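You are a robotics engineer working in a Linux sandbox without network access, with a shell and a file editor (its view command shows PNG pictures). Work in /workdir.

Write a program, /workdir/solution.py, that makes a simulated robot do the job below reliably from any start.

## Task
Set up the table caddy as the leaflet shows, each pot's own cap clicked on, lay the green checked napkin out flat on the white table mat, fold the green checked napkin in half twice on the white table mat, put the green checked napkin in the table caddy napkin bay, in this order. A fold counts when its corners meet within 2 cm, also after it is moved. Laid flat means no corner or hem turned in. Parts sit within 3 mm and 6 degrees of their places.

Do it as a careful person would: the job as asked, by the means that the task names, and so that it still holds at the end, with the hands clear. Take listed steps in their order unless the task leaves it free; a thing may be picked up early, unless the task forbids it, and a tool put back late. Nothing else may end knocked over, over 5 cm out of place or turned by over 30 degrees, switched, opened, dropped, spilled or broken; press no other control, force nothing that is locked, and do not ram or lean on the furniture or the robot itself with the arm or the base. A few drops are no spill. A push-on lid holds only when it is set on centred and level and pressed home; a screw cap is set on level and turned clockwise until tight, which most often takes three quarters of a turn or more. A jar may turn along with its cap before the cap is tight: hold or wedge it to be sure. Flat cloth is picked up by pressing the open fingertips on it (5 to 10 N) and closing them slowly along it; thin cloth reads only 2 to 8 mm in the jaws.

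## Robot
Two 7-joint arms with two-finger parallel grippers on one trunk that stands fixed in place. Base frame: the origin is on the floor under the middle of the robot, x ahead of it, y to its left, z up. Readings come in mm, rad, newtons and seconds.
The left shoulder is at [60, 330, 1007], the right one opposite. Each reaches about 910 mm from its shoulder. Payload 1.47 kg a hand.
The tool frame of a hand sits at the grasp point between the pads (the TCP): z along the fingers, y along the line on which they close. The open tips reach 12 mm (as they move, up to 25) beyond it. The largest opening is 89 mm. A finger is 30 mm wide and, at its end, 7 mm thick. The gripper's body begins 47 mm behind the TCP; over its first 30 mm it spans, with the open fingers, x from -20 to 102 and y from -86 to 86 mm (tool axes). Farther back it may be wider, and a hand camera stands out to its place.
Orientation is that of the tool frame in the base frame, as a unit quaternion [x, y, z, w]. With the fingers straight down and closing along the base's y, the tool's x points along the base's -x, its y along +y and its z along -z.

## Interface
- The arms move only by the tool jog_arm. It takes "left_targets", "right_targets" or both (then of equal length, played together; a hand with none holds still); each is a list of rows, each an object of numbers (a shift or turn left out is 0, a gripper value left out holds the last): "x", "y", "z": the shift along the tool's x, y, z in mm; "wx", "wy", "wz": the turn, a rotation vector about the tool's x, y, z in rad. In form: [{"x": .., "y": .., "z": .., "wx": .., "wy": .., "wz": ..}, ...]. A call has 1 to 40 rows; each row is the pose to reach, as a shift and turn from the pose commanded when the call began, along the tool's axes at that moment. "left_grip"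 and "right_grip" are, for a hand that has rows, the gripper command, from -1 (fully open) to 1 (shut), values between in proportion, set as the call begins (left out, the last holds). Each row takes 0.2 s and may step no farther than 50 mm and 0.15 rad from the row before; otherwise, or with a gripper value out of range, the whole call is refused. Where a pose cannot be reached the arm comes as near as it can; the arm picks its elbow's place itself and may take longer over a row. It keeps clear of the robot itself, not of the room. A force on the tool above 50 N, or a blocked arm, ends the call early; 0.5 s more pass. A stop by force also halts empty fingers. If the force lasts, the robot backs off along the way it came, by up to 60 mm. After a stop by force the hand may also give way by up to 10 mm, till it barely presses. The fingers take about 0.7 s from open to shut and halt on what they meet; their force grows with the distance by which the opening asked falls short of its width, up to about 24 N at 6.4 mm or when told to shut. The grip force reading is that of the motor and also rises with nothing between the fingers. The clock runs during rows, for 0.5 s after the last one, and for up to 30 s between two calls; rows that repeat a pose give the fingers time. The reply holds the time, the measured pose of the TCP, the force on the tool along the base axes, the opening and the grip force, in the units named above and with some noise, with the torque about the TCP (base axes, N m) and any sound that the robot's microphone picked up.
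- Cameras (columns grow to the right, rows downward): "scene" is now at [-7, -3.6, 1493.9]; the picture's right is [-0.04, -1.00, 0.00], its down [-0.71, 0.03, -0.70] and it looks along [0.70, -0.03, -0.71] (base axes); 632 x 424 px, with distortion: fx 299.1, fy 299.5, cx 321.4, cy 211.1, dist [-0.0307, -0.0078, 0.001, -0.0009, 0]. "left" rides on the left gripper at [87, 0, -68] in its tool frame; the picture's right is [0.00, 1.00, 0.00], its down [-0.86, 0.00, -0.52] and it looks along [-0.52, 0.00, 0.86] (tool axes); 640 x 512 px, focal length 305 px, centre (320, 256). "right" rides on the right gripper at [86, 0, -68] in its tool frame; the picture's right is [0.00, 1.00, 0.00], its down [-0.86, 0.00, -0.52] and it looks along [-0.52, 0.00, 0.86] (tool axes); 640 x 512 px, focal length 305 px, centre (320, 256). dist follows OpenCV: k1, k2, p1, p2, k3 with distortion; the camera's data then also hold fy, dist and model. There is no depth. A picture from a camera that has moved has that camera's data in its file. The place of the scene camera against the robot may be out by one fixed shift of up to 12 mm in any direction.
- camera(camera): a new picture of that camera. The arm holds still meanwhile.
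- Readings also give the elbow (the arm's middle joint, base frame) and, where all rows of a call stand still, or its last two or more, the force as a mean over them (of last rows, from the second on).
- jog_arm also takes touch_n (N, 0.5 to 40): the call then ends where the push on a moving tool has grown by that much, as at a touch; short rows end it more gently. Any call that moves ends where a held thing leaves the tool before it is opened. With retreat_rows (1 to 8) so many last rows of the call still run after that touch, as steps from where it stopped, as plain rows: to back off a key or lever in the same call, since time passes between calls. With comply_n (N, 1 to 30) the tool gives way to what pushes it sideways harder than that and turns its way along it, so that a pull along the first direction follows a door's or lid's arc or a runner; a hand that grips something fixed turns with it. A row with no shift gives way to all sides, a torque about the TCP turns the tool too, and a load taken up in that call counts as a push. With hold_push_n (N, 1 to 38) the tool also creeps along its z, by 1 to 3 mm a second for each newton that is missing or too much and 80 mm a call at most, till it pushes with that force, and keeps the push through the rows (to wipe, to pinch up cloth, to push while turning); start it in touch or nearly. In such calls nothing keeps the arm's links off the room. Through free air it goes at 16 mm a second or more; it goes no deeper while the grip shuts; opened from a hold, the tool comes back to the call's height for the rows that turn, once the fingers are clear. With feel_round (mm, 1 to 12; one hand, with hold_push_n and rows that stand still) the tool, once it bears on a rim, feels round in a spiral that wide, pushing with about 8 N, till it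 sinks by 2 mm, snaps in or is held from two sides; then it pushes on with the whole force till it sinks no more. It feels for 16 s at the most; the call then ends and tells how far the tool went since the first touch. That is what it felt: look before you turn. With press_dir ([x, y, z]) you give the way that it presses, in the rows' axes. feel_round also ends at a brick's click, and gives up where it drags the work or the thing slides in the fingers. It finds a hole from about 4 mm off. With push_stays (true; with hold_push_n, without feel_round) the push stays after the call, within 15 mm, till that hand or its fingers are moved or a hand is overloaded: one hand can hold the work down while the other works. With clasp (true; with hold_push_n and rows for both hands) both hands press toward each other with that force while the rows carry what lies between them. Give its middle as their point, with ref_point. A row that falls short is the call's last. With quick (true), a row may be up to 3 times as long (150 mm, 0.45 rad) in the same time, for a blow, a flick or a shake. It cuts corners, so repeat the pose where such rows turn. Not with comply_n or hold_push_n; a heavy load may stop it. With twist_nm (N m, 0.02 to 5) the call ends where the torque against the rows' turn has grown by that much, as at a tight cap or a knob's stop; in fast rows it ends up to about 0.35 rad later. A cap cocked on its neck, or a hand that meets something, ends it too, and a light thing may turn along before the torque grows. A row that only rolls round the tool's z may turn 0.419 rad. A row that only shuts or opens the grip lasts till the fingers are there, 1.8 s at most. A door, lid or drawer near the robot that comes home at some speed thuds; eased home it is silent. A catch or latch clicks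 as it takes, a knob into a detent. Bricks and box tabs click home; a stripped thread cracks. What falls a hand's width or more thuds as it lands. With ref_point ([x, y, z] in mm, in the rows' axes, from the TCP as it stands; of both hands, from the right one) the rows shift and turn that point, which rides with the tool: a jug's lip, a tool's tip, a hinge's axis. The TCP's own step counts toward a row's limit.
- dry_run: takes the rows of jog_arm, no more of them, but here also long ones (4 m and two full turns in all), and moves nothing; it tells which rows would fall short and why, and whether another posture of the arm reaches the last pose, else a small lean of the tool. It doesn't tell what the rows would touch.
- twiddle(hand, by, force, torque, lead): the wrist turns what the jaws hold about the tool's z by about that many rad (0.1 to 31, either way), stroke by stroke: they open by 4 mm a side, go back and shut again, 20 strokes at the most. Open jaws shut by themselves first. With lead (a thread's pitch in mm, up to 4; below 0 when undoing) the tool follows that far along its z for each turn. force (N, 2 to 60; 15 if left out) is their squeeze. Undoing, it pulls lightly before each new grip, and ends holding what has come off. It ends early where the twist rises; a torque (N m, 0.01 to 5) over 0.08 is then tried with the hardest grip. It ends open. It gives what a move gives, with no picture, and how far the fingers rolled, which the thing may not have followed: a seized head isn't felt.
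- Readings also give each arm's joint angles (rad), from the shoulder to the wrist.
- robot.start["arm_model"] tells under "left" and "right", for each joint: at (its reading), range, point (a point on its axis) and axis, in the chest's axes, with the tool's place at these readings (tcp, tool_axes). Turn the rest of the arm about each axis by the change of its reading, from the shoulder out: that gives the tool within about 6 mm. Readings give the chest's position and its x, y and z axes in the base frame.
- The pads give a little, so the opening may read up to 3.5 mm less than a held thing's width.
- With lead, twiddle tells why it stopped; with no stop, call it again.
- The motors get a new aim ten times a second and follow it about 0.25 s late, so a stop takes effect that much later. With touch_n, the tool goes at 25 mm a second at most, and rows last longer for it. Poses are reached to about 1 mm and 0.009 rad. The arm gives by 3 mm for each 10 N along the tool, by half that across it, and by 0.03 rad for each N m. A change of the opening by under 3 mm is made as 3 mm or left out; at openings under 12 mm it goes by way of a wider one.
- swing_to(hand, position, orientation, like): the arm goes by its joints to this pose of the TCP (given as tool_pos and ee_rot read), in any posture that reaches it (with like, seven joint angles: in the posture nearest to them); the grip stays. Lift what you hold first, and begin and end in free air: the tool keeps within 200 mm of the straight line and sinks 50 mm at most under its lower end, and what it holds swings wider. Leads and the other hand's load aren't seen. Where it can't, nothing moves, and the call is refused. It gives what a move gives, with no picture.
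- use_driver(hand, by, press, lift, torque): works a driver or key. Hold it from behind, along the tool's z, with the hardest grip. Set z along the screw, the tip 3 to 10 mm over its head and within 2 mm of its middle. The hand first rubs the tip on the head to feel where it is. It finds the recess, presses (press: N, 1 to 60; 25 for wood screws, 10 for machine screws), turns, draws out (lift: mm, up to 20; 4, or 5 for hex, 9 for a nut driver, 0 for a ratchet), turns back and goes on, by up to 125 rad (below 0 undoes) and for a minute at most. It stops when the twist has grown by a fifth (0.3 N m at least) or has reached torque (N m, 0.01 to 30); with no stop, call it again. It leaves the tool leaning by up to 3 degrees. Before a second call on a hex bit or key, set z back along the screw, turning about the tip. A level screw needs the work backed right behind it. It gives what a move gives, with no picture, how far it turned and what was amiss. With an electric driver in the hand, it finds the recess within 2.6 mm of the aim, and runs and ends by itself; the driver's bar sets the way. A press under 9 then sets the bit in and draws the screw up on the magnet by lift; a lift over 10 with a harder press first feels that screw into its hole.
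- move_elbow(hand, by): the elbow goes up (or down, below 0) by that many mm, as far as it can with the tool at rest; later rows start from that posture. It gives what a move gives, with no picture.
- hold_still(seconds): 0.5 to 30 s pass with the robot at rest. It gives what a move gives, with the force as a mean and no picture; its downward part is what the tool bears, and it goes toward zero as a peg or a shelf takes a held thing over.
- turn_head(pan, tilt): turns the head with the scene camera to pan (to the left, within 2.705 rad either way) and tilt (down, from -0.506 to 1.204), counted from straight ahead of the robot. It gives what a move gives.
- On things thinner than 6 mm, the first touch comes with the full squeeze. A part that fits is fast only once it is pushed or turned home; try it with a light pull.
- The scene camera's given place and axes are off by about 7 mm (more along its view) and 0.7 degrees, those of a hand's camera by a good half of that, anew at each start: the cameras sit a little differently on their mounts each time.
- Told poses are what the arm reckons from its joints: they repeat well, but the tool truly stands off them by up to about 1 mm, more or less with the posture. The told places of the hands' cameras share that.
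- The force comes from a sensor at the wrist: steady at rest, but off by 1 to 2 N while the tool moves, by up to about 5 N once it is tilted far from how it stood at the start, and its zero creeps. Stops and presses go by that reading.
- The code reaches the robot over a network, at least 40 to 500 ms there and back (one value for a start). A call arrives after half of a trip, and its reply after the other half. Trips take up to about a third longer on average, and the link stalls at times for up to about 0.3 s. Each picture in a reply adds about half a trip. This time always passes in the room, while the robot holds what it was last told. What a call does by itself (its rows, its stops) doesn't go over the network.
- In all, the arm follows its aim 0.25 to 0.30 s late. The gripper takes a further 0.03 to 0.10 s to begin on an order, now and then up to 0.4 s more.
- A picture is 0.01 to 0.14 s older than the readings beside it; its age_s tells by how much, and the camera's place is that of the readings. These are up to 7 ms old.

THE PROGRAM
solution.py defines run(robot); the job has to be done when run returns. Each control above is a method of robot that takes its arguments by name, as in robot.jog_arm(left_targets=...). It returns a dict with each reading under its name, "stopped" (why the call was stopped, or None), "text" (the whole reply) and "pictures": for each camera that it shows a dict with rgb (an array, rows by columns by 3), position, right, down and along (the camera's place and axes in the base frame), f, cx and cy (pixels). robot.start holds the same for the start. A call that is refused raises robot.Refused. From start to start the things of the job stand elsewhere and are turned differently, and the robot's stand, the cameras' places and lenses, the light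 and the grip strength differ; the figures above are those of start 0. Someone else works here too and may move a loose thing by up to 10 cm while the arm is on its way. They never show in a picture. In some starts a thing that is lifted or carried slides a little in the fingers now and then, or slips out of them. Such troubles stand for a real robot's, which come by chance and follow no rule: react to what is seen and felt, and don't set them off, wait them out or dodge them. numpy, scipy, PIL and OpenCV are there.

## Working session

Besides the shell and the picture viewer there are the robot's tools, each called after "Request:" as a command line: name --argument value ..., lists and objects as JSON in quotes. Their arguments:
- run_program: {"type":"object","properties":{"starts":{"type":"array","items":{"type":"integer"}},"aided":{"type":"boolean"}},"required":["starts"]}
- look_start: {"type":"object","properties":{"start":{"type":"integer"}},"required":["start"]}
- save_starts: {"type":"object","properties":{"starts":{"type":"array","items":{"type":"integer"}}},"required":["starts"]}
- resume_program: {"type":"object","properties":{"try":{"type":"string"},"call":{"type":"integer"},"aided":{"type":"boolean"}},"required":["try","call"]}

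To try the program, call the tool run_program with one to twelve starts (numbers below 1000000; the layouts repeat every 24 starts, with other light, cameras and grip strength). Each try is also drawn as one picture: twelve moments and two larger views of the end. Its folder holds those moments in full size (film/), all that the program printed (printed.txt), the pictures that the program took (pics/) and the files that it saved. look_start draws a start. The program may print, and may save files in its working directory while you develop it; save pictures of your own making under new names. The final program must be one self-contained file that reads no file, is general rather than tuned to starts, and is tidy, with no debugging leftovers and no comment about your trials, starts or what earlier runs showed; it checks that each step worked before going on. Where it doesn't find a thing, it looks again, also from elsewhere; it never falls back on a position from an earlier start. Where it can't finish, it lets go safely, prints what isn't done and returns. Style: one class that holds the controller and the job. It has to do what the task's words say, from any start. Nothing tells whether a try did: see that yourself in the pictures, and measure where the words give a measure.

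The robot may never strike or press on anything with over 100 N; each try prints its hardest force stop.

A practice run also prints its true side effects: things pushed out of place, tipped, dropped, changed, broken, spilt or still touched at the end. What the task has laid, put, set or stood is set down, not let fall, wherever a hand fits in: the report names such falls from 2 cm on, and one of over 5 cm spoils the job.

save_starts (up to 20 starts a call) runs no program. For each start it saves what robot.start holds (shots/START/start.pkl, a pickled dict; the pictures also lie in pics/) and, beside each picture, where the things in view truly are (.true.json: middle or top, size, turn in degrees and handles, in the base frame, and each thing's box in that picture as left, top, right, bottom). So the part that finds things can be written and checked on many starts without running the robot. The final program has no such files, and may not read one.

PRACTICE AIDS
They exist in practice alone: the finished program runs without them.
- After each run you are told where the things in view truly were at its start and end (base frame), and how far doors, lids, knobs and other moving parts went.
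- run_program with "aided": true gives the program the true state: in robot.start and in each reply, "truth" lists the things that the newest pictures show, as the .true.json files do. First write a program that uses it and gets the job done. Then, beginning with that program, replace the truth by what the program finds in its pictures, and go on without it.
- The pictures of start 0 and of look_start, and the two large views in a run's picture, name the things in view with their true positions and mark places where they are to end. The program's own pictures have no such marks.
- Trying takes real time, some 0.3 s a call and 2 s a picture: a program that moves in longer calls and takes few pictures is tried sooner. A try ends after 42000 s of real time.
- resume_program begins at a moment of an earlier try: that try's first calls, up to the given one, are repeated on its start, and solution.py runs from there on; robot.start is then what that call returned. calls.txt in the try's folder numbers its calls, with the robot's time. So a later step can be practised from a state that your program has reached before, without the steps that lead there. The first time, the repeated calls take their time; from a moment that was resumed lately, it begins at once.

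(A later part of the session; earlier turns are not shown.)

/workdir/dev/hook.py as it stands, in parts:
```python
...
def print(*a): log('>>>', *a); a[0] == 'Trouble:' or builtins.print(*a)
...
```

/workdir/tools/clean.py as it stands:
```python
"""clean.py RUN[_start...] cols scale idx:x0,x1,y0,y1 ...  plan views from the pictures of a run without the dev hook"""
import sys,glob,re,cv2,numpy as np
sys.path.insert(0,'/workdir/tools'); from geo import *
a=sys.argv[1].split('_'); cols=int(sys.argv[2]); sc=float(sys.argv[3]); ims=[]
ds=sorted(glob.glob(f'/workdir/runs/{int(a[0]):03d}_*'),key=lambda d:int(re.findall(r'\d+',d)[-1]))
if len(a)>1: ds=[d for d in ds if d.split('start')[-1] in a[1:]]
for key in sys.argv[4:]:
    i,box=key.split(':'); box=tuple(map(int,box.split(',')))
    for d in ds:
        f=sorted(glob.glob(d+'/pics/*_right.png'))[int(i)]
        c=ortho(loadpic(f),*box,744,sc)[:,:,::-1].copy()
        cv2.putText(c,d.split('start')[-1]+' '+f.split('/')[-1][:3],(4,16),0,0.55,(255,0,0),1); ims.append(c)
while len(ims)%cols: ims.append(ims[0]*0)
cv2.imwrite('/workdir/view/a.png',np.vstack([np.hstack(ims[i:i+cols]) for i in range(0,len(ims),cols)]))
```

Request:
run_program --starts '[153,154,155,156,157,158,159,160,161,162,163,164]' --aided false

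```text
start 153: the program ran to its end; ended at 498 s after 231 calls; force stops 0; side effects: none; picture: runs/043_start153/film.png
truly, at the start (base frame, mm): wooden table caddy middle [723.0, -243.0, 756.0], turned -93.0 degrees; salt cellar middle [581.0, -423.0, 778.0], turned 180.0 degrees; pepper pot middle [651.0, -423.0, 778.0], turned 180.0 degrees; toothpick pot middle [721.0, -423.0, 778.0], turned 180.0 degrees; white pot cap middle [650.0, -493.0, 755.0], turned 180.0 degrees; red pot cap middle [720.0, -493.0, 755.0], turned 180.0 degrees; green pot cap middle [580.0, -493.0, 755.0], turned 180.0 degrees; green checked napkin middle [688.0, 350.0, 759.0], its own corners [[692.0, 364.0, 741.0], [604.0, 409.0, 741.0], [657.0, 300.0, 741.0], [834.0, 322.0, 741.0]], 25% lying open; white table mat top [735.0, 79.0, 740.0], turned -90.0 degrees; table caddy napkin bay top [756.0, -245.0, 746.0], turned -93.0 degrees
truly, at the end (base frame, mm): wooden table caddy middle [726.0, -246.0, 756.0], turned -95.0 degrees; salt cellar middle [632.0, -172.0, 776.0], turned -95.0 degrees; pepper pot middle [627.0, -238.0, 776.0], turned -95.0 degrees; toothpick pot middle [622.0, -304.0, 776.0], turned -93.0 degrees; white pot cap middle [632.0, -172.0, 804.0], turned -95.0 degrees; red pot cap middle [627.0, -238.0, 804.0], turned -94.0 degrees; green pot cap middle [622.0, -304.0, 804.0], turned -97.0 degrees; green checked napkin middle [756.0, -247.0, 748.0], its own corners [[676.0, -170.0, 747.0], [679.0, -167.0, 747.0], [682.0, -164.0, 748.0], [682.0, -164.0, 749.0]], 27% lying open; white table mat top [735.0, 79.0, 740.0], turned -90.0 degrees; table caddy napkin bay top [759.0, -248.0, 746.0], turned -95.0 degrees; little grey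 board middle [652.0, -465.0, 744.0], turned -91.0 degrees
Trouble: the fingers met something above the white cap
Done.

start 154: the program ran to its end; ended at 523 s after 258 calls; force stops 0; side effects: none; picture: runs/043_start154/film.png
truly, at the start (base frame, mm): wooden table caddy middle [707.0, -222.0, 756.0], turned -91.0 degrees; salt cellar middle [612.0, -418.0, 778.0], turned 177.0 degrees; pepper pot middle [682.0, -421.0, 778.0], turned 177.0 degrees; toothpick pot middle [752.0, -425.0, 778.0], turned 177.0 degrees; white pot cap middle [679.0, -491.0, 755.0], turned 177.0 degrees; red pot cap middle [749.0, -495.0, 755.0], turned 177.0 degrees; green pot cap middle [609.0, -488.0, 755.0], turned 177.0 degrees; green checked napkin middle [688.0, 350.0, 759.0], its own corners [[692.0, 364.0, 741.0], [604.0, 409.0, 741.0], [657.0, 300.0, 741.0], [834.0, 322.0, 741.0]], 25% lying open; white table mat top [735.0, 79.0, 740.0], turned -90.0 degrees; table caddy napkin bay top [740.0, -222.0, 746.0], turned -91.0 degrees
truly, at the end (base frame, mm): wooden table caddy middle [708.0, -221.0, 756.0], turned -91.0 degrees; salt cellar middle [609.0, -153.0, 776.0], turned -91.0 degrees; pepper pot middle [608.0, -219.0, 776.0], turned -91.0 degrees; toothpick pot middle [607.0, -285.0, 776.0], turned -91.0 degrees; white pot cap middle [609.0, -153.0, 804.0], turned -92.0 degrees; red pot cap middle [608.0, -219.0, 804.0], turned -91.0 degrees; green pot cap middle [607.0, -285.0, 804.0], turned -91.0 degrees; green checked napkin middle [741.0, -222.0, 749.0], its own corners [[669.0, -144.0, 747.0], [673.0, -144.0, 746.0], [659.0, -145.0, 752.0], [657.0, -143.0, 747.0]], 26% lying open; white table mat top [735.0, 79.0, 740.0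], turned -90.0 degrees; table caddy napkin bay top [741.0, -222.0, 746.0], turned -91.0 degrees; little grey board middle [681.0, -457.0, 744.0], turned -93.0 degrees; table caddy leaflet middle [1034.0, -133.0, 873.0], turned -93.0 degrees
Trouble: the napkin does not lie as it should
Done.

start 155: the program ran to its end; ended at 460 s after 219 calls; force stops 0; side effects: none; picture: runs/043_start155/film.png
truly, at the start (base frame, mm): wooden table caddy middle [711.0, -233.0, 756.0], turned -84.0 degrees; salt cellar middle [590.0, -408.0, 778.0], turned 171.0 degrees; pepper pot middle [659.0, -419.0, 778.0], turned 171.0 degrees; toothpick pot middle [728.0, -429.0, 778.0], turned 171.0 degrees; white pot cap middle [649.0, -488.0, 755.0], turned 171.0 degrees; red pot cap middle [718.0, -498.0, 755.0], turned 171.0 degrees; green pot cap middle [579.0, -478.0, 755.0], turned 171.0 degrees; green checked napkin middle [688.0, 350.0, 759.0], its own corners [[692.0, 364.0, 741.0], [604.0, 409.0, 741.0], [657.0, 300.0, 741.0], [834.0, 322.0, 741.0]], 25% lying open; white table mat top [735.0, 79.0, 740.0], turned -90.0 degrees; table caddy napkin bay top [744.0, -229.0, 746.0], turned -84.0 degrees
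truly, at the end (base frame, mm): wooden table caddy middle [716.0, -235.0, 756.0], turned -87.0 degrees; salt cellar middle [613.0, -175.0, 776.0], turned -70.0 degrees; pepper pot middle [616.0, -241.0, 776.0], turned -87.0 degrees; toothpick pot middle [620.0, -307.0, 776.0], turned -82.0 degrees; white pot cap middle [613.0, -175.0, 804.0], turned -86.0 degrees; red pot cap middle [616.0, -241.0, 804.0], turned -87.0 degrees; green pot cap middle [620.0, -307.0, 804.0], turned -88.0 degrees; green checked napkin middle [747.0, -234.0, 748.0], its own corners [[669.0, -160.0, 747.0], [678.0, -166.0, 755.0], [673.0, -155.0, 764.0], [673.0, -158.0, 763.0]], 27% lying open; white table mat top [735.0, 79.0, 740.0], turned -90.0 degrees; table caddy napkin bay top [749.0, -233.0, 746.0], turned -87.0 degrees; little grey board middle [654.0, -453.0, 744.0], turned -98.0 degrees
Done.

start 156: the program ran to its end; ended at 453 s after 214 calls; force stops 0; side effects: none; picture: runs/043_start156/film.png
truly, at the start (base frame, mm): wooden table caddy middle [705.0, -260.0, 756.0], turned -93.0 degrees; salt cellar middle [605.0, -418.0, 778.0], turned 180.0 degrees; pepper pot middle [675.0, -418.0, 778.0], turned 180.0 degrees; toothpick pot middle [745.0, -418.0, 778.0], turned 180.0 degrees; white pot cap middle [675.0, -488.0, 755.0], turned 180.0 degrees; red pot cap middle [745.0, -488.0, 755.0], turned 180.0 degrees; green pot cap middle [605.0, -488.0, 755.0], turned 180.0 degrees; green checked napkin middle [688.0, 350.0, 759.0], its own corners [[692.0, 364.0, 741.0], [604.0, 409.0, 741.0], [657.0, 300.0, 741.0], [834.0, 322.0, 741.0]], 25% lying open; white table mat top [735.0, 79.0, 740.0], turned -90.0 degrees; table caddy napkin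 bay top [738.0, -261.0, 746.0], turned -93.0 degrees
truly, at the end (base frame, mm): wooden table caddy middle [707.0, -260.0, 756.0], turned -93.0 degrees; salt cellar middle [611.0, -188.0, 776.0], turned -94.0 degrees; pepper pot middle [607.0, -254.0, 776.0], turned -92.0 degrees; toothpick pot middle [603.0, -320.0, 776.0], turned -94.0 degrees; white pot cap middle [611.0, -188.0, 804.0], turned -94.0 degrees; red pot cap middle [607.0, -254.0, 804.0], turned -92.0 degrees; green pot cap middle [603.0, -320.0, 804.0], turned -95.0 degrees; green checked napkin middle [738.0, -264.0, 748.0], its own corners [[656.0, -192.0, 747.0], [659.0, -187.0, 747.0], [661.0, -183.0, 748.0], [662.0, -186.0, 749.0]], 25% lying open; white table mat top [735.0, 79.0, 740.0], turned -90.0 degrees; table caddy napkin bay top [740.0, -262.0, 746.0], turned -93.0 degrees; little grey board middle [677.0, -455.0, 744.0], turned -90.0 degrees
Done.

start 157: the program ran to its end; ended at 467 s after 211 calls; force stops 0; side effects: none; picture: runs/043_start157/film.png
truly, at the start (base frame, mm): wooden table caddy middle [696.0, -250.0, 756.0], turned -89.0 degrees; salt cellar middle [596.0, -407.0, 778.0], turned 175.0 degrees; pepper pot middle [666.0, -413.0, 778.0], turned 175.0 degrees; toothpick pot middle [735.0, -420.0, 778.0], turned 175.0 degrees; white pot cap middle [659.0, -483.0, 755.0], turned 175.0 degrees; red pot cap middle [729.0, -490.0, 755.0], turned 175.0 degrees; green pot cap middle [589.0, -477.0, 755.0], turned 175.0 degrees; green checked napkin middle [688.0, 350.0, 759.0], its own corners [[692.0, 364.0, 741.0], [604.0, 409.0, 741.0], [657.0, 300.0, 741.0], [834.0, 322.0, 741.0]], 25% lying open; white table mat top [735.0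, 79.0, 740.0], turned -90.0 degrees; table caddy napkin bay top [729.0, -249.0, 746.0], turned -89.0 degrees
truly, at the end (base frame, mm): wooden table caddy middle [696.0, -249.0, 756.0], turned -89.0 degrees; salt cellar middle [595.0, -186.0, 776.0], turned -90.0 degrees; pepper pot middle [596.0, -252.0, 776.0], turned -88.0 degrees; toothpick pot middle [599.0, -318.0, 776.0], turned -88.0 degrees; white pot cap middle [595.0, -186.0, 804.0], turned -89.0 degrees; red pot cap middle [596.0, -252.0, 804.0], turned -88.0 degrees; green pot cap middle [599.0, -318.0, 804.0], turned -89.0 degrees; green checked napkin middle [729.0, -255.0, 748.0], its own corners [[648.0, -181.0, 747.0], [651.0, -177.0, 748.0], [650.0, -175.0, 749.0], [651.0, -176.0, 750.0]], 25% lying open; white table mat top [735.0, 79.0, 740.0], turned -90.0 degrees; table caddy napkin bay top [729.0, -249.0, 746.0], turned -89.0 degrees; little grey board middle [663.0, -449.0, 744.0], turned -95.0 degrees
Done.

start 158: the program ran to its end; ended at 679 s after 266 calls; force stops 0; side effects: none; picture: runs/043_start158/film.png
truly, at the start (base frame, mm): wooden table caddy middle [698.0, -219.0, 756.0], turned -84.0 degrees; salt cellar middle [610.0, -417.0, 778.0], turned -180.0 degrees; pepper pot middle [680.0, -417.0, 778.0], turned -180.0 degrees; toothpick pot middle [750.0, -416.0, 778.0], turned -180.0 degrees; white pot cap middle [681.0, -487.0, 755.0], turned -180.0 degrees; red pot cap middle [751.0, -486.0, 755.0], turned -180.0 degrees; green pot cap middle [611.0, -487.0, 755.0], turned -180.0 degrees; green checked napkin middle [688.0, 350.0, 759.0], its own corners [[692.0, 364.0, 741.0], [604.0, 409.0, 741.0], [657.0, 300.0, 741.0], [834.0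, 322.0, 741.0]], 25% lying open; white table mat top [735.0, 79.0, 740.0], turned -90.0 degrees; table caddy napkin bay top [731.0, -216.0, 746.0], turned -84.0 degrees
truly, at the end (base frame, mm): wooden table caddy middle [695.0, -218.0, 756.0], turned -85.0 degrees; salt cellar middle [591.0, -160.0, 776.0], turned -86.0 degrees; pepper pot middle [596.0, -226.0, 776.0], turned 127.0 degrees; toothpick pot middle [601.0, -291.0, 776.0], turned -79.0 degrees; white pot cap middle [591.0, -160.0, 804.0], turned 5.0 degrees; red pot cap middle [596.0, -226.0, 804.0], turned -85.0 degrees; green pot cap middle [601.0, -291.0, 804.0], turned -86.0 degrees; green checked napkin middle [728.0, -212.0, 748.0], its own corners [[646.0, -143.0, 747.0], [650.0, -135.0, 747.0], [646.0, -137.0, 747.0], [646.0, -137.0, 748.0]], 26% lying open; white table mat top [735.0, 79.0, 740.0], turned -90.0 degrees; table caddy napkin bay top [728.0, -215.0, 746.0], turned -85.0 degrees; little grey board middle [685.0, -455.0, 744.0], turned -86.0 degrees; table caddy leaflet middle [1045.0, -135.0, 873.0], turned -80.0 degrees
Trouble: a move was stopped: stopped in row 10 (right hand): the held thing left the tool; the commanded pose is now the measured one
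Trouble: a move was stopped: stopped in row 6 (right hand): the held thing left the tool; the commanded pose is now the measured one
Done.

start 159: the program ran to its end; ended at 498 s after 226 calls; force stops 0; side effects: none; picture: runs/043_start159/film.png
truly, at the start (base frame, mm): wooden table caddy middle [704.0, -222.0, 756.0], turned -96.0 degrees; salt cellar middle [587.0, -405.0, 778.0], turned 167.0 degrees; pepper pot middle [655.0, -421.0, 778.0], turned 167.0 degrees; toothpick pot middle [723.0, -437.0, 778.0], turned 167.0 degrees; white pot cap middle [639.0, -489.0, 755.0], turned 167.0 degrees; red pot cap middle [707.0, -505.0, 755.0], turned 167.0 degrees; green pot cap middle [571.0, -473.0, 755.0], turned 167.0 degrees; green checked napkin middle [688.0, 350.0, 759.0], its own corners [[692.0, 364.0, 741.0], [604.0, 409.0, 741.0], [657.0, 300.0, 741.0], [834.0, 322.0, 741.0]], 25% lying open; white table mat top [735.0, 79.0, 740.0], turned -90.0 degrees; table caddy napkin bay top [737.0, -226.0, 746.0], turned -96.0 degrees
truly, at the end (base frame, mm): wooden table caddy middle [707.0, -228.0, 756.0], turned -100.0 degrees; salt cellar middle [621.0, -145.0, 776.0], turned -100.0 degrees; pepper pot middle [610.0, -210.0, 776.0], turned -98.0 degrees; toothpick pot middle [598.0, -275.0, 776.0], turned -97.0 degrees; white pot cap middle [621.0, -145.0, 804.0], turned -100.0 degrees; red pot cap middle [610.0, -210.0, 804.0], turned -100.0 degrees; green pot cap middle [598.0, -275.0, 804.0], turned -103.0 degrees; green checked napkin middle [738.0, -232.0, 748.0], its own corners [[668.0, -147.0, 747.0], [675.0, -144.0, 747.0], [674.0, -141.0, 748.0], [674.0, -144.0, 749.0]], 26% lying open; white table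 mat top [735.0, 79.0, 740.0], turned -90.0 degrees; table caddy napkin bay top [740.0, -234.0, 746.0], turned -100.0 degrees; little grey board middle [649.0, -454.0, 744.0], turned -103.0 degrees
Done.

start 160: the program ran to its end; ended at 490 s after 213 calls; force stops 0; side effects: none; picture: runs/043_start160/film.png
truly, at the start (base frame, mm): wooden table caddy middle [732.0, -216.0, 756.0], turned -102.0 degrees; salt cellar middle [637.0, -404.0, 778.0], turned 163.0 degrees; pepper pot middle [704.0, -425.0, 778.0], turned 163.0 degrees; toothpick pot middle [771.0, -446.0, 778.0], turned 163.0 degrees; white pot cap middle [683.0, -492.0, 755.0], turned 163.0 degrees; red pot cap middle [750.0, -513.0, 755.0], turned 163.0 degrees; green pot cap middle [616.0, -471.0, 755.0], turned 163.0 degrees; green checked napkin middle [688.0, 350.0, 759.0], its own corners [[692.0, 364.0, 741.0], [604.0, 409.0, 741.0], [657.0, 300.0, 741.0], [834.0, 322.0, 741.0]], 25% lying open; white table mat top [735.0, 79.0, 740.0], turned -90.0 degrees; table caddy napkin bay top [764.0, -223.0, 746.0], turned -102.0 degrees
truly, at the end (base frame, mm): wooden table caddy middle [732.0, -216.0, 756.0], turned -102.0 degrees; salt cellar middle [648.0, -131.0, 776.0], turned -102.0 degrees; pepper pot middle [635.0, -196.0, 776.0], turned -102.0 degrees; toothpick pot middle [621.0, -260.0, 776.0], turned -102.0 degrees; white pot cap middle [648.0, -131.0, 804.0], turned -103.0 degrees; red pot cap middle [635.0, -196.0, 804.0], turned -102.0 degrees; green pot cap middle [621.0, -260.0, 804.0], turned -102.0 degrees; green checked napkin middle [761.0, -223.0, 748.0], its own corners [[696.0, -135.0, 747.0], [702.0, -129.0, 747.0], [704.0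, -128.0, 748.0], [705.0, -130.0, 749.0]], 27% lying open; white table mat top [735.0, 79.0, 740.0], turned -90.0 degrees; table caddy napkin bay top [764.0, -223.0, 746.0], turned -102.0 degrees; little grey board middle [694.0, -458.0, 744.0], turned -107.0 degrees
Done.

start 161: the program ran to its end; ended at 471 s after 230 calls; force stops 0; side effects: none; picture: runs/043_start161/film.png
truly, at the start (base frame, mm): wooden table caddy middle [688.0, -218.0, 756.0], turned -104.0 degrees; salt cellar middle [608.0, -417.0, 778.0], turned 177.0 degrees; pepper pot middle [677.0, -420.0, 778.0], turned 177.0 degrees; toothpick pot middle [747.0, -423.0, 778.0], turned 177.0 degrees; white pot cap middle [674.0, -490.0, 755.0], turned 177.0 degrees; red pot cap middle [744.0, -493.0, 755.0], turned 177.0 degrees; green pot cap middle [604.0, -487.0, 755.0], turned 177.0 degrees; green checked napkin middle [688.0, 350.0, 759.0], its own corners [[692.0, 364.0, 741.0], [604.0, 409.0, 741.0], [657.0, 300.0, 741.0], [834.0, 322.0, 741.0]], 25% lying open; white table mat top [735.0, 79.0, 740.0], turned -90.0 degrees; table caddy napkin bay top [720.0, -226.0, 746.0], turned -104.0 degrees
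truly, at the end (base frame, mm): wooden table caddy middle [689.0, -218.0, 756.0], turned -104.0 degrees; salt cellar middle [608.0, -129.0, 776.0], turned -111.0 degrees; pepper pot middle [593.0, -193.0, 776.0], turned -105.0 degrees; toothpick pot middle [576.0, -257.0, 776.0], turned -104.0 degrees; white pot cap middle [608.0, -129.0, 804.0], turned -102.0 degrees; red pot cap middle [593.0, -193.0, 804.0], turned -61.0 degrees; green pot cap middle [576.0, -257.0, 804.0], turned -105.0 degrees; green checked napkin middle [717.0, -223.0, 748.0], its own corners [[657.0, -133.0, 747.0], [667.0, -143.0, 749.0], [662.0, -126.0, 747.0], [664.0, -127.0, 750.0]], 27% lying open; white table mat top [735.0, 79.0, 740.0], turned -90.0 degrees; table caddy napkin bay top [721.0, -226.0, 746.0], turned -104.0 degrees; little grey board middle [677.0, -455.0, 744.0], turned -93.0 degrees; table caddy leaflet middle [1043.0, -135.0, 873.0], turned -71.0 degrees
Trouble: a move was stopped: stopped in row 10 (right hand): the held thing left the tool; the commanded pose is now the measured one
Done.

start 162: the program ran to its end; ended at 522 s after 215 calls; force stops 0; side effects: none; picture: runs/043_start162/film.png
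truly, at the start (base frame, mm): wooden table caddy middle [731.0, -244.0, 756.0], turned -91.0 degrees; salt cellar middle [619.0, -434.0, 778.0], turned -171.0 degrees; pepper pot middle [688.0, -423.0, 778.0], turned -171.0 degrees; toothpick pot middle [757.0, -413.0, 778.0], turned -171.0 degrees; white pot cap middle [699.0, -493.0, 755.0], turned -171.0 degrees; red pot cap middle [768.0, -482.0, 755.0], turned -171.0 degrees; green pot cap middle [629.0, -503.0, 755.0], turned -171.0 degrees; green checked napkin middle [688.0, 350.0, 759.0], its own corners [[692.0, 364.0, 741.0], [604.0, 409.0, 741.0], [657.0, 300.0, 741.0], [834.0, 322.0, 741.0]], 25% lying open; white table mat top [735.0, 79.0, 740.0], turned -90.0 degrees; table caddy napkin bay top [764.0, -244.0, 746.0], turned -91.0 degrees
truly, at the end (base frame, mm): wooden table caddy middle [730.0, -246.0, 756.0], turned -92.0 degrees; salt cellar middle [632.0, -177.0, 776.0], turned -93.0 degrees; pepper pot middle [630.0, -243.0, 776.0], turned -92.0 degrees; toothpick pot middle [628.0, -309.0, 776.0], turned -91.0 degrees; white pot cap middle [632.0, -177.0, 804.0], turned -92.0 degrees; red pot cap middle [630.0, -243.0, 804.0], turned -92.0 degrees; green pot cap middle [628.0, -309.0, 804.0], turned -92.0 degrees; green checked napkin middle [762.0, -247.0, 748.0], its own corners [[686.0, -172.0, 747.0], [686.0, -165.0, 747.0], [685.0, -165.0, 748.0], [688.0, -166.0, 751.0]], 26% lying open; white table mat top [735.0, 79.0, 740.0], turned -90.0 degrees; table caddy napkin bay top [763.0, -247.0, 746.0], turned -92.0 degrees; little grey board middle [694.0, -457.0, 744.0], turned -82.0 degrees
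Done.

start 163: the program ran to its end; ended at 780 s after 339 calls; force stops 0; side effects: none; picture: runs/043_start163/film.png
truly, at the start (base frame, mm): wooden table caddy middle [696.0, -234.0, 756.0], turned -105.0 degrees; salt cellar middle [605.0, -418.0, 778.0], turned 180.0 degrees; pepper pot middle [675.0, -418.0, 778.0], turned 180.0 degrees; toothpick pot middle [745.0, -418.0, 778.0], turned 180.0 degrees; white pot cap middle [675.0, -488.0, 755.0], turned 180.0 degrees; red pot cap middle [745.0, -488.0, 755.0], turned 180.0 degrees; green pot cap middle [605.0, -488.0, 755.0], turned 180.0 degrees; green checked napkin middle [688.0, 350.0, 759.0], its own corners [[692.0, 364.0, 741.0], [604.0, 409.0, 741.0], [657.0, 300.0, 741.0], [834.0, 322.0, 741.0]], 25% lying open; white table mat top [735.0, 79.0, 740.0], turned -90.0 degrees; table caddy napkin bay top [727.0, -242.0, 746.0], turned -105.0 degrees
truly, at the end (base frame, mm): wooden table caddy middle [696.0, -234.0, 756.0], turned -105.0 degrees; salt cellar middle [617.0, -144.0, 776.0], turned -106.0 degrees; pepper pot middle [600.0, -207.0, 776.0], turned -102.0 degrees; toothpick pot middle [582.0, -271.0, 776.0], turned -104.0 degrees; white pot cap middle [617.0, -144.0, 804.0], turned -106.0 degrees; red pot cap middle [600.0, -207.0, 804.0], turned -104.0 degrees; green pot cap middle [582.0, -271.0, 804.0], turned -106.0 degrees; green checked napkin middle [720.0, -241.0, 749.0], its own corners [[659.0, -150.0, 747.0], [662.0, -149.0, 754.0], [667.0, -144.0, 754.0], [689.0, -174.0, 770.0]], 27% lying open; white table mat top [735.0, 79.0, 740.0], turned -90.0 degrees; table caddy napkin bay top [728.0, -243.0, 746.0], turned -105.0 degrees; little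 grey board middle [676.0, -454.0, 744.0], turned -90.0 degrees; table caddy leaflet middle [1048.0, -134.0, 873.0], turned -84.0 degrees
Trouble: the folded napkin's corners do not meet
Done.

start 164: the program ran to its end; ended at 524 s after 233 calls; force stops 1, the hardest at 53 N; side effects: none; picture: runs/043_start164/film.png
truly, at the start (base frame, mm): wooden table caddy middle [739.0, -227.0, 756.0], turned -99.0 degrees; salt cellar middle [605.0, -418.0, 778.0], turned 180.0 degrees; pepper pot middle [675.0, -418.0, 778.0], turned 180.0 degrees; toothpick pot middle [745.0, -418.0, 778.0], turned 180.0 degrees; white pot cap middle [675.0, -488.0, 755.0], turned 180.0 degrees; red pot cap middle [745.0, -488.0, 755.0], turned 180.0 degrees; green pot cap middle [605.0, -488.0, 755.0], turned 180.0 degrees; green checked napkin middle [688.0, 350.0, 759.0], its own corners [[692.0, 364.0, 741.0], [604.0, 409.0, 741.0], [657.0, 300.0, 741.0], [834.0, 322.0, 741.0]], 25% lying open; white table mat top [735.0, 79.0, 740.0], turned -90.0 degrees; table caddy napkin bay top [771.0, -232.0, 746.0], turned -99.0 degrees
truly, at the end (base frame, mm): wooden table caddy middle [739.0, -228.0, 756.0], turned -99.0 degrees; salt cellar middle [650.0, -147.0, 776.0], turned -84.0 degrees; pepper pot middle [641.0, -213.0, 776.0], turned -99.0 degrees; toothpick pot middle [630.0, -278.0, 776.0], turned -100.0 degrees; white pot cap middle [650.0, -147.0, 804.0], turned -98.0 degrees; red pot cap middle [641.0, -213.0, 804.0], turned -99.0 degrees; green pot cap middle [630.0, -278.0, 804.0], turned -98.0 degrees; green checked napkin middle [772.0, -231.0, 748.0], its own corners [[701.0, -146.0, 747.0], [705.0, -142.0, 747.0], [708.0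, -141.0, 748.0], [709.0, -144.0, 749.0]], 27% lying open; white table mat top [735.0, 79.0, 740.0], turned -90.0 degrees; table caddy napkin bay top [772.0, -233.0, 746.0], turned -99.0 degrees; little grey board middle [676.0, -454.0, 744.0], turned -89.0 degrees
Trouble: the part is not in the fingers
Done.
```

```bash
cd /workdir; md5sum solution.py runs/043_start153/solution.py
python3 - <<'E'
import numpy as np
K={153:[[676,-170,747],[679,-167,747],[682,-164,748],[682,-164,749]],154:[[669,-144,747],[673,-144,746],[659,-145,752],[657,-143,747]],155:[[669,-160,747],[678,-166,755],[673,-155,764],[673,-158,763]],156:[[656,-192,747],[659,-187,747],[661,-183,748],[662,-186,749]],157:[[648,-181,747],[651,-177,748],[650,-175,749],[651,-176,750]],158:[[646,-143,747],[650,-135,747],[646,-137,747],[646,-137,748]],159:[[668,-147,747],[675,-144,747],[674,-141,748],[674,-144,749]],160:[[696,-135,747],[702,-129,747],[704,-128,748],[705,-130,749]],161:[[657,-133,747],[667,-143,749],[662,-126,747],[664,-127,750]],162:[[686,-172,747],[686,-165,747],[685,-165,748],[688,-166,751]],163:[[659,-150,747],[662,-149,754],[667,-144,754],[689,-174,770]],164:[[701,-146,747],[705,-142,747],[708,-141,748],[709,-144,749]]}
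print({s:round(float(np.linalg.norm(np.array(k)[:,None]-np.array(k),axis=2).max()),1) for s,k in K.items()})
E
python3 tools/clean.py 43 6 0.75 -8:520,930,-120,290; cp view/a.png view/flat.png; python3 tools/clean.py 43 6 1.3 -4:620,850,-70,170; cp view/a.png view/fold.png; python3 tools/clean.py 43 6 1.1 -1:610,890,-380,-100; cp view/a.png view/bay.png
```

```text
12933f5d1e99249ba91c92652f1a636a  solution.py
12933f5d1e99249ba91c92652f1a636a  runs/043_start153/solution.py
{153: 8.7, 154: 16.1, 155: 18.2, 156: 10.3, 157: 6.6, 158: 8.9, 159: 8.5, 160: 10.7, 161: 17.8, 162: 7.5, 163: 44.8, 164: 8.7}
```

View /workdir/view/flat.png

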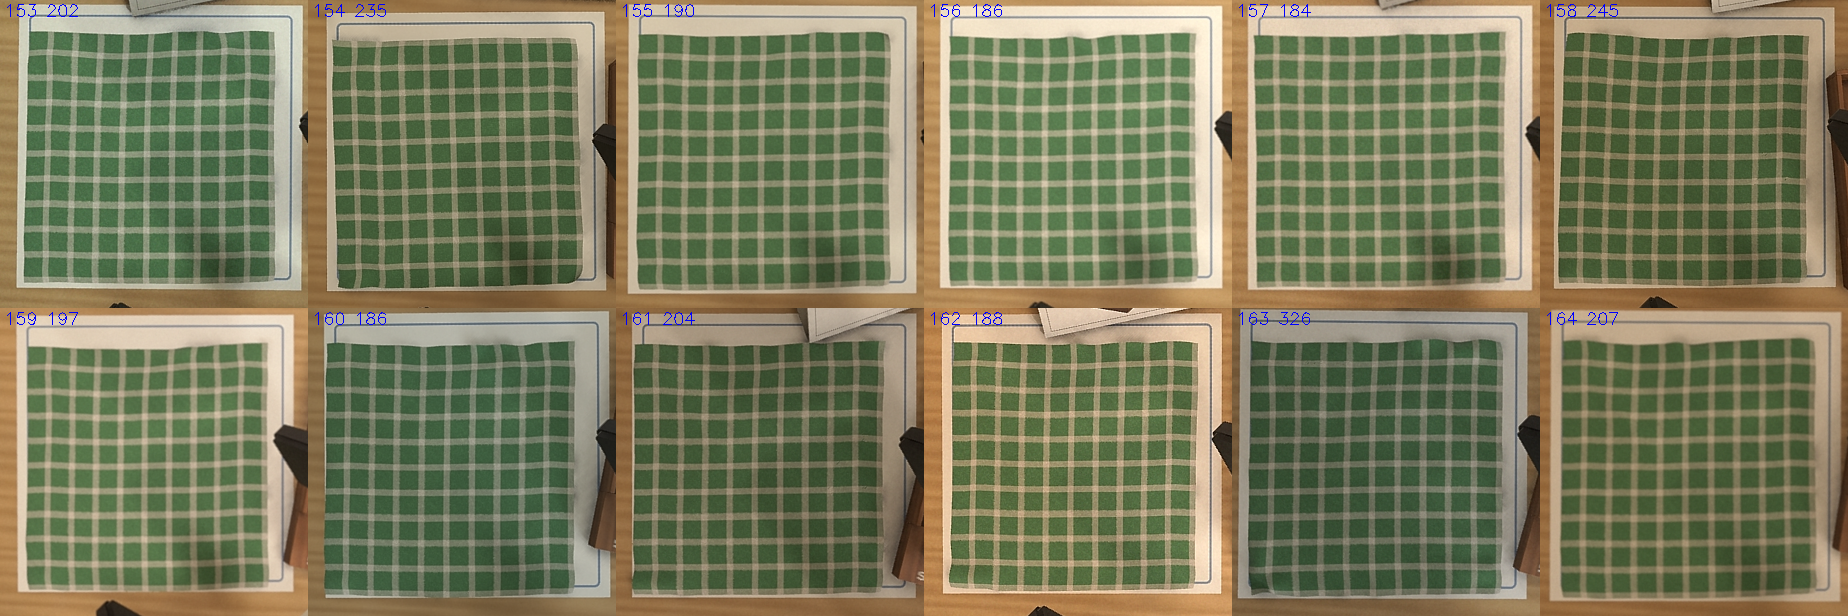

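View /workdir/view/fold.png

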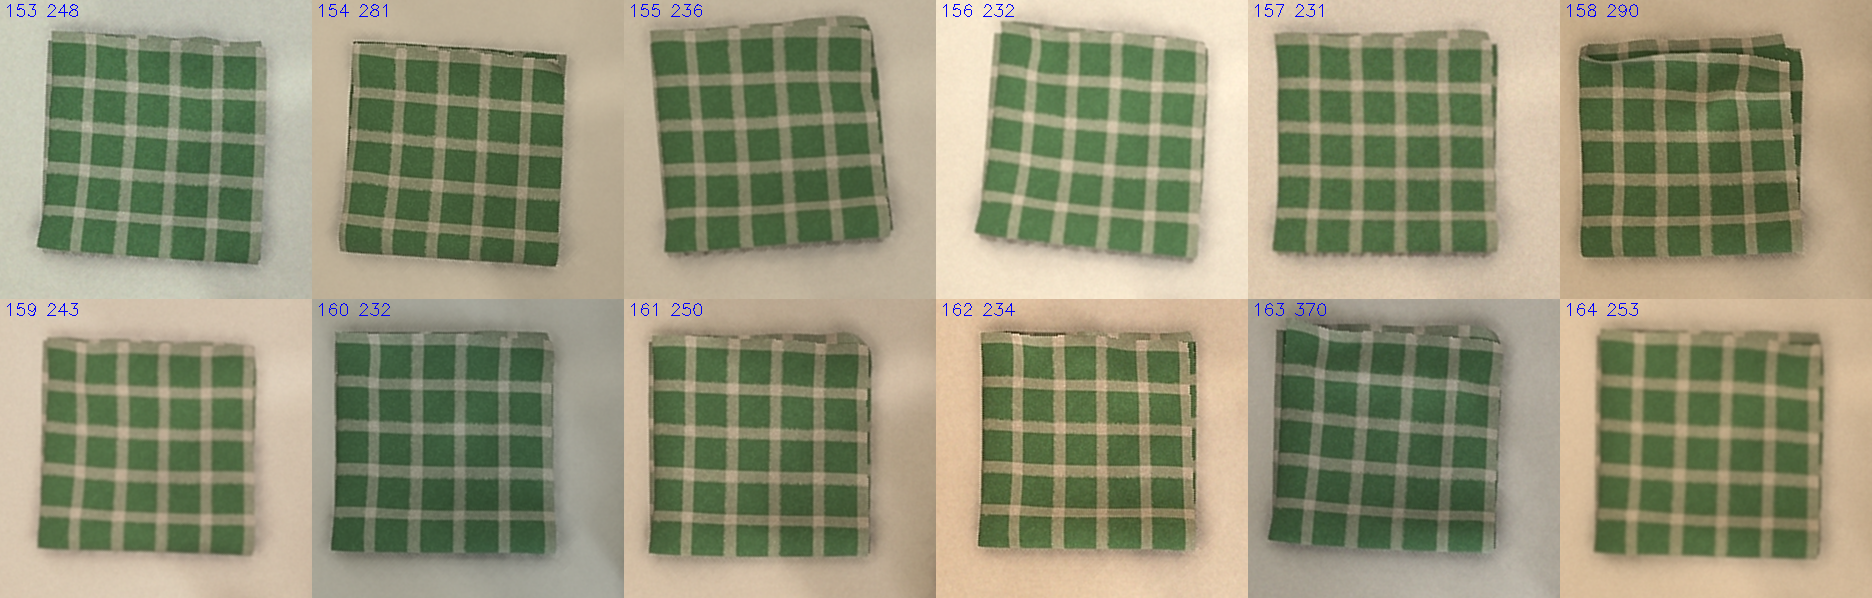

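View /workdir/view/bay.png

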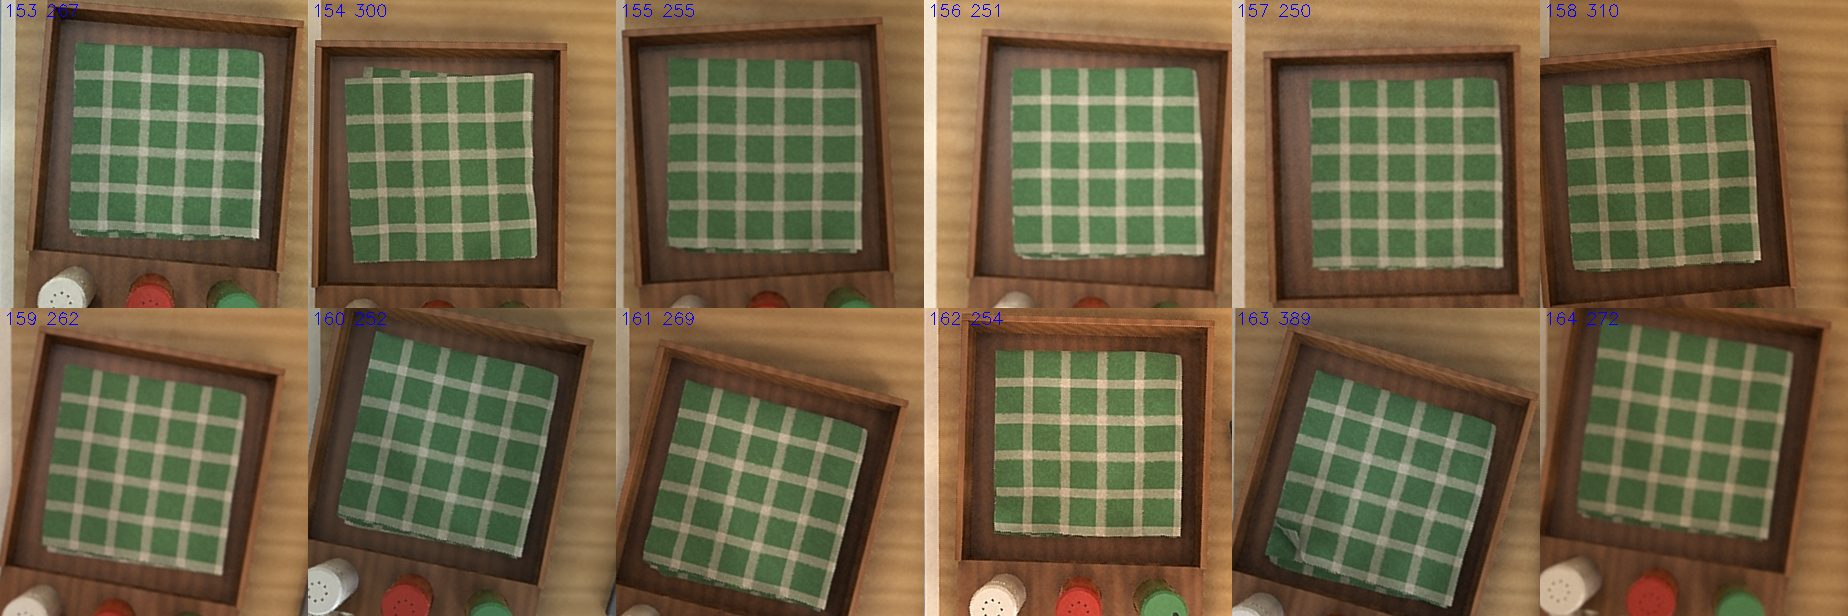

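```bash
cd /workdir && md5sum solution.py && wc -l solution.py && ls && ls tries 2>/dev/null | tail -20 && grep -n -i -E "truth|open\(|imwrite|pickle|debug|start [0-9]|trial" solution.py | head -20
```

```text
12933f5d1e99249ba91c92652f1a636a  solution.py
1489 solution.py
__pycache__
dev
old
pics
runs
shots
solution.py
src
start0
tools
view
```

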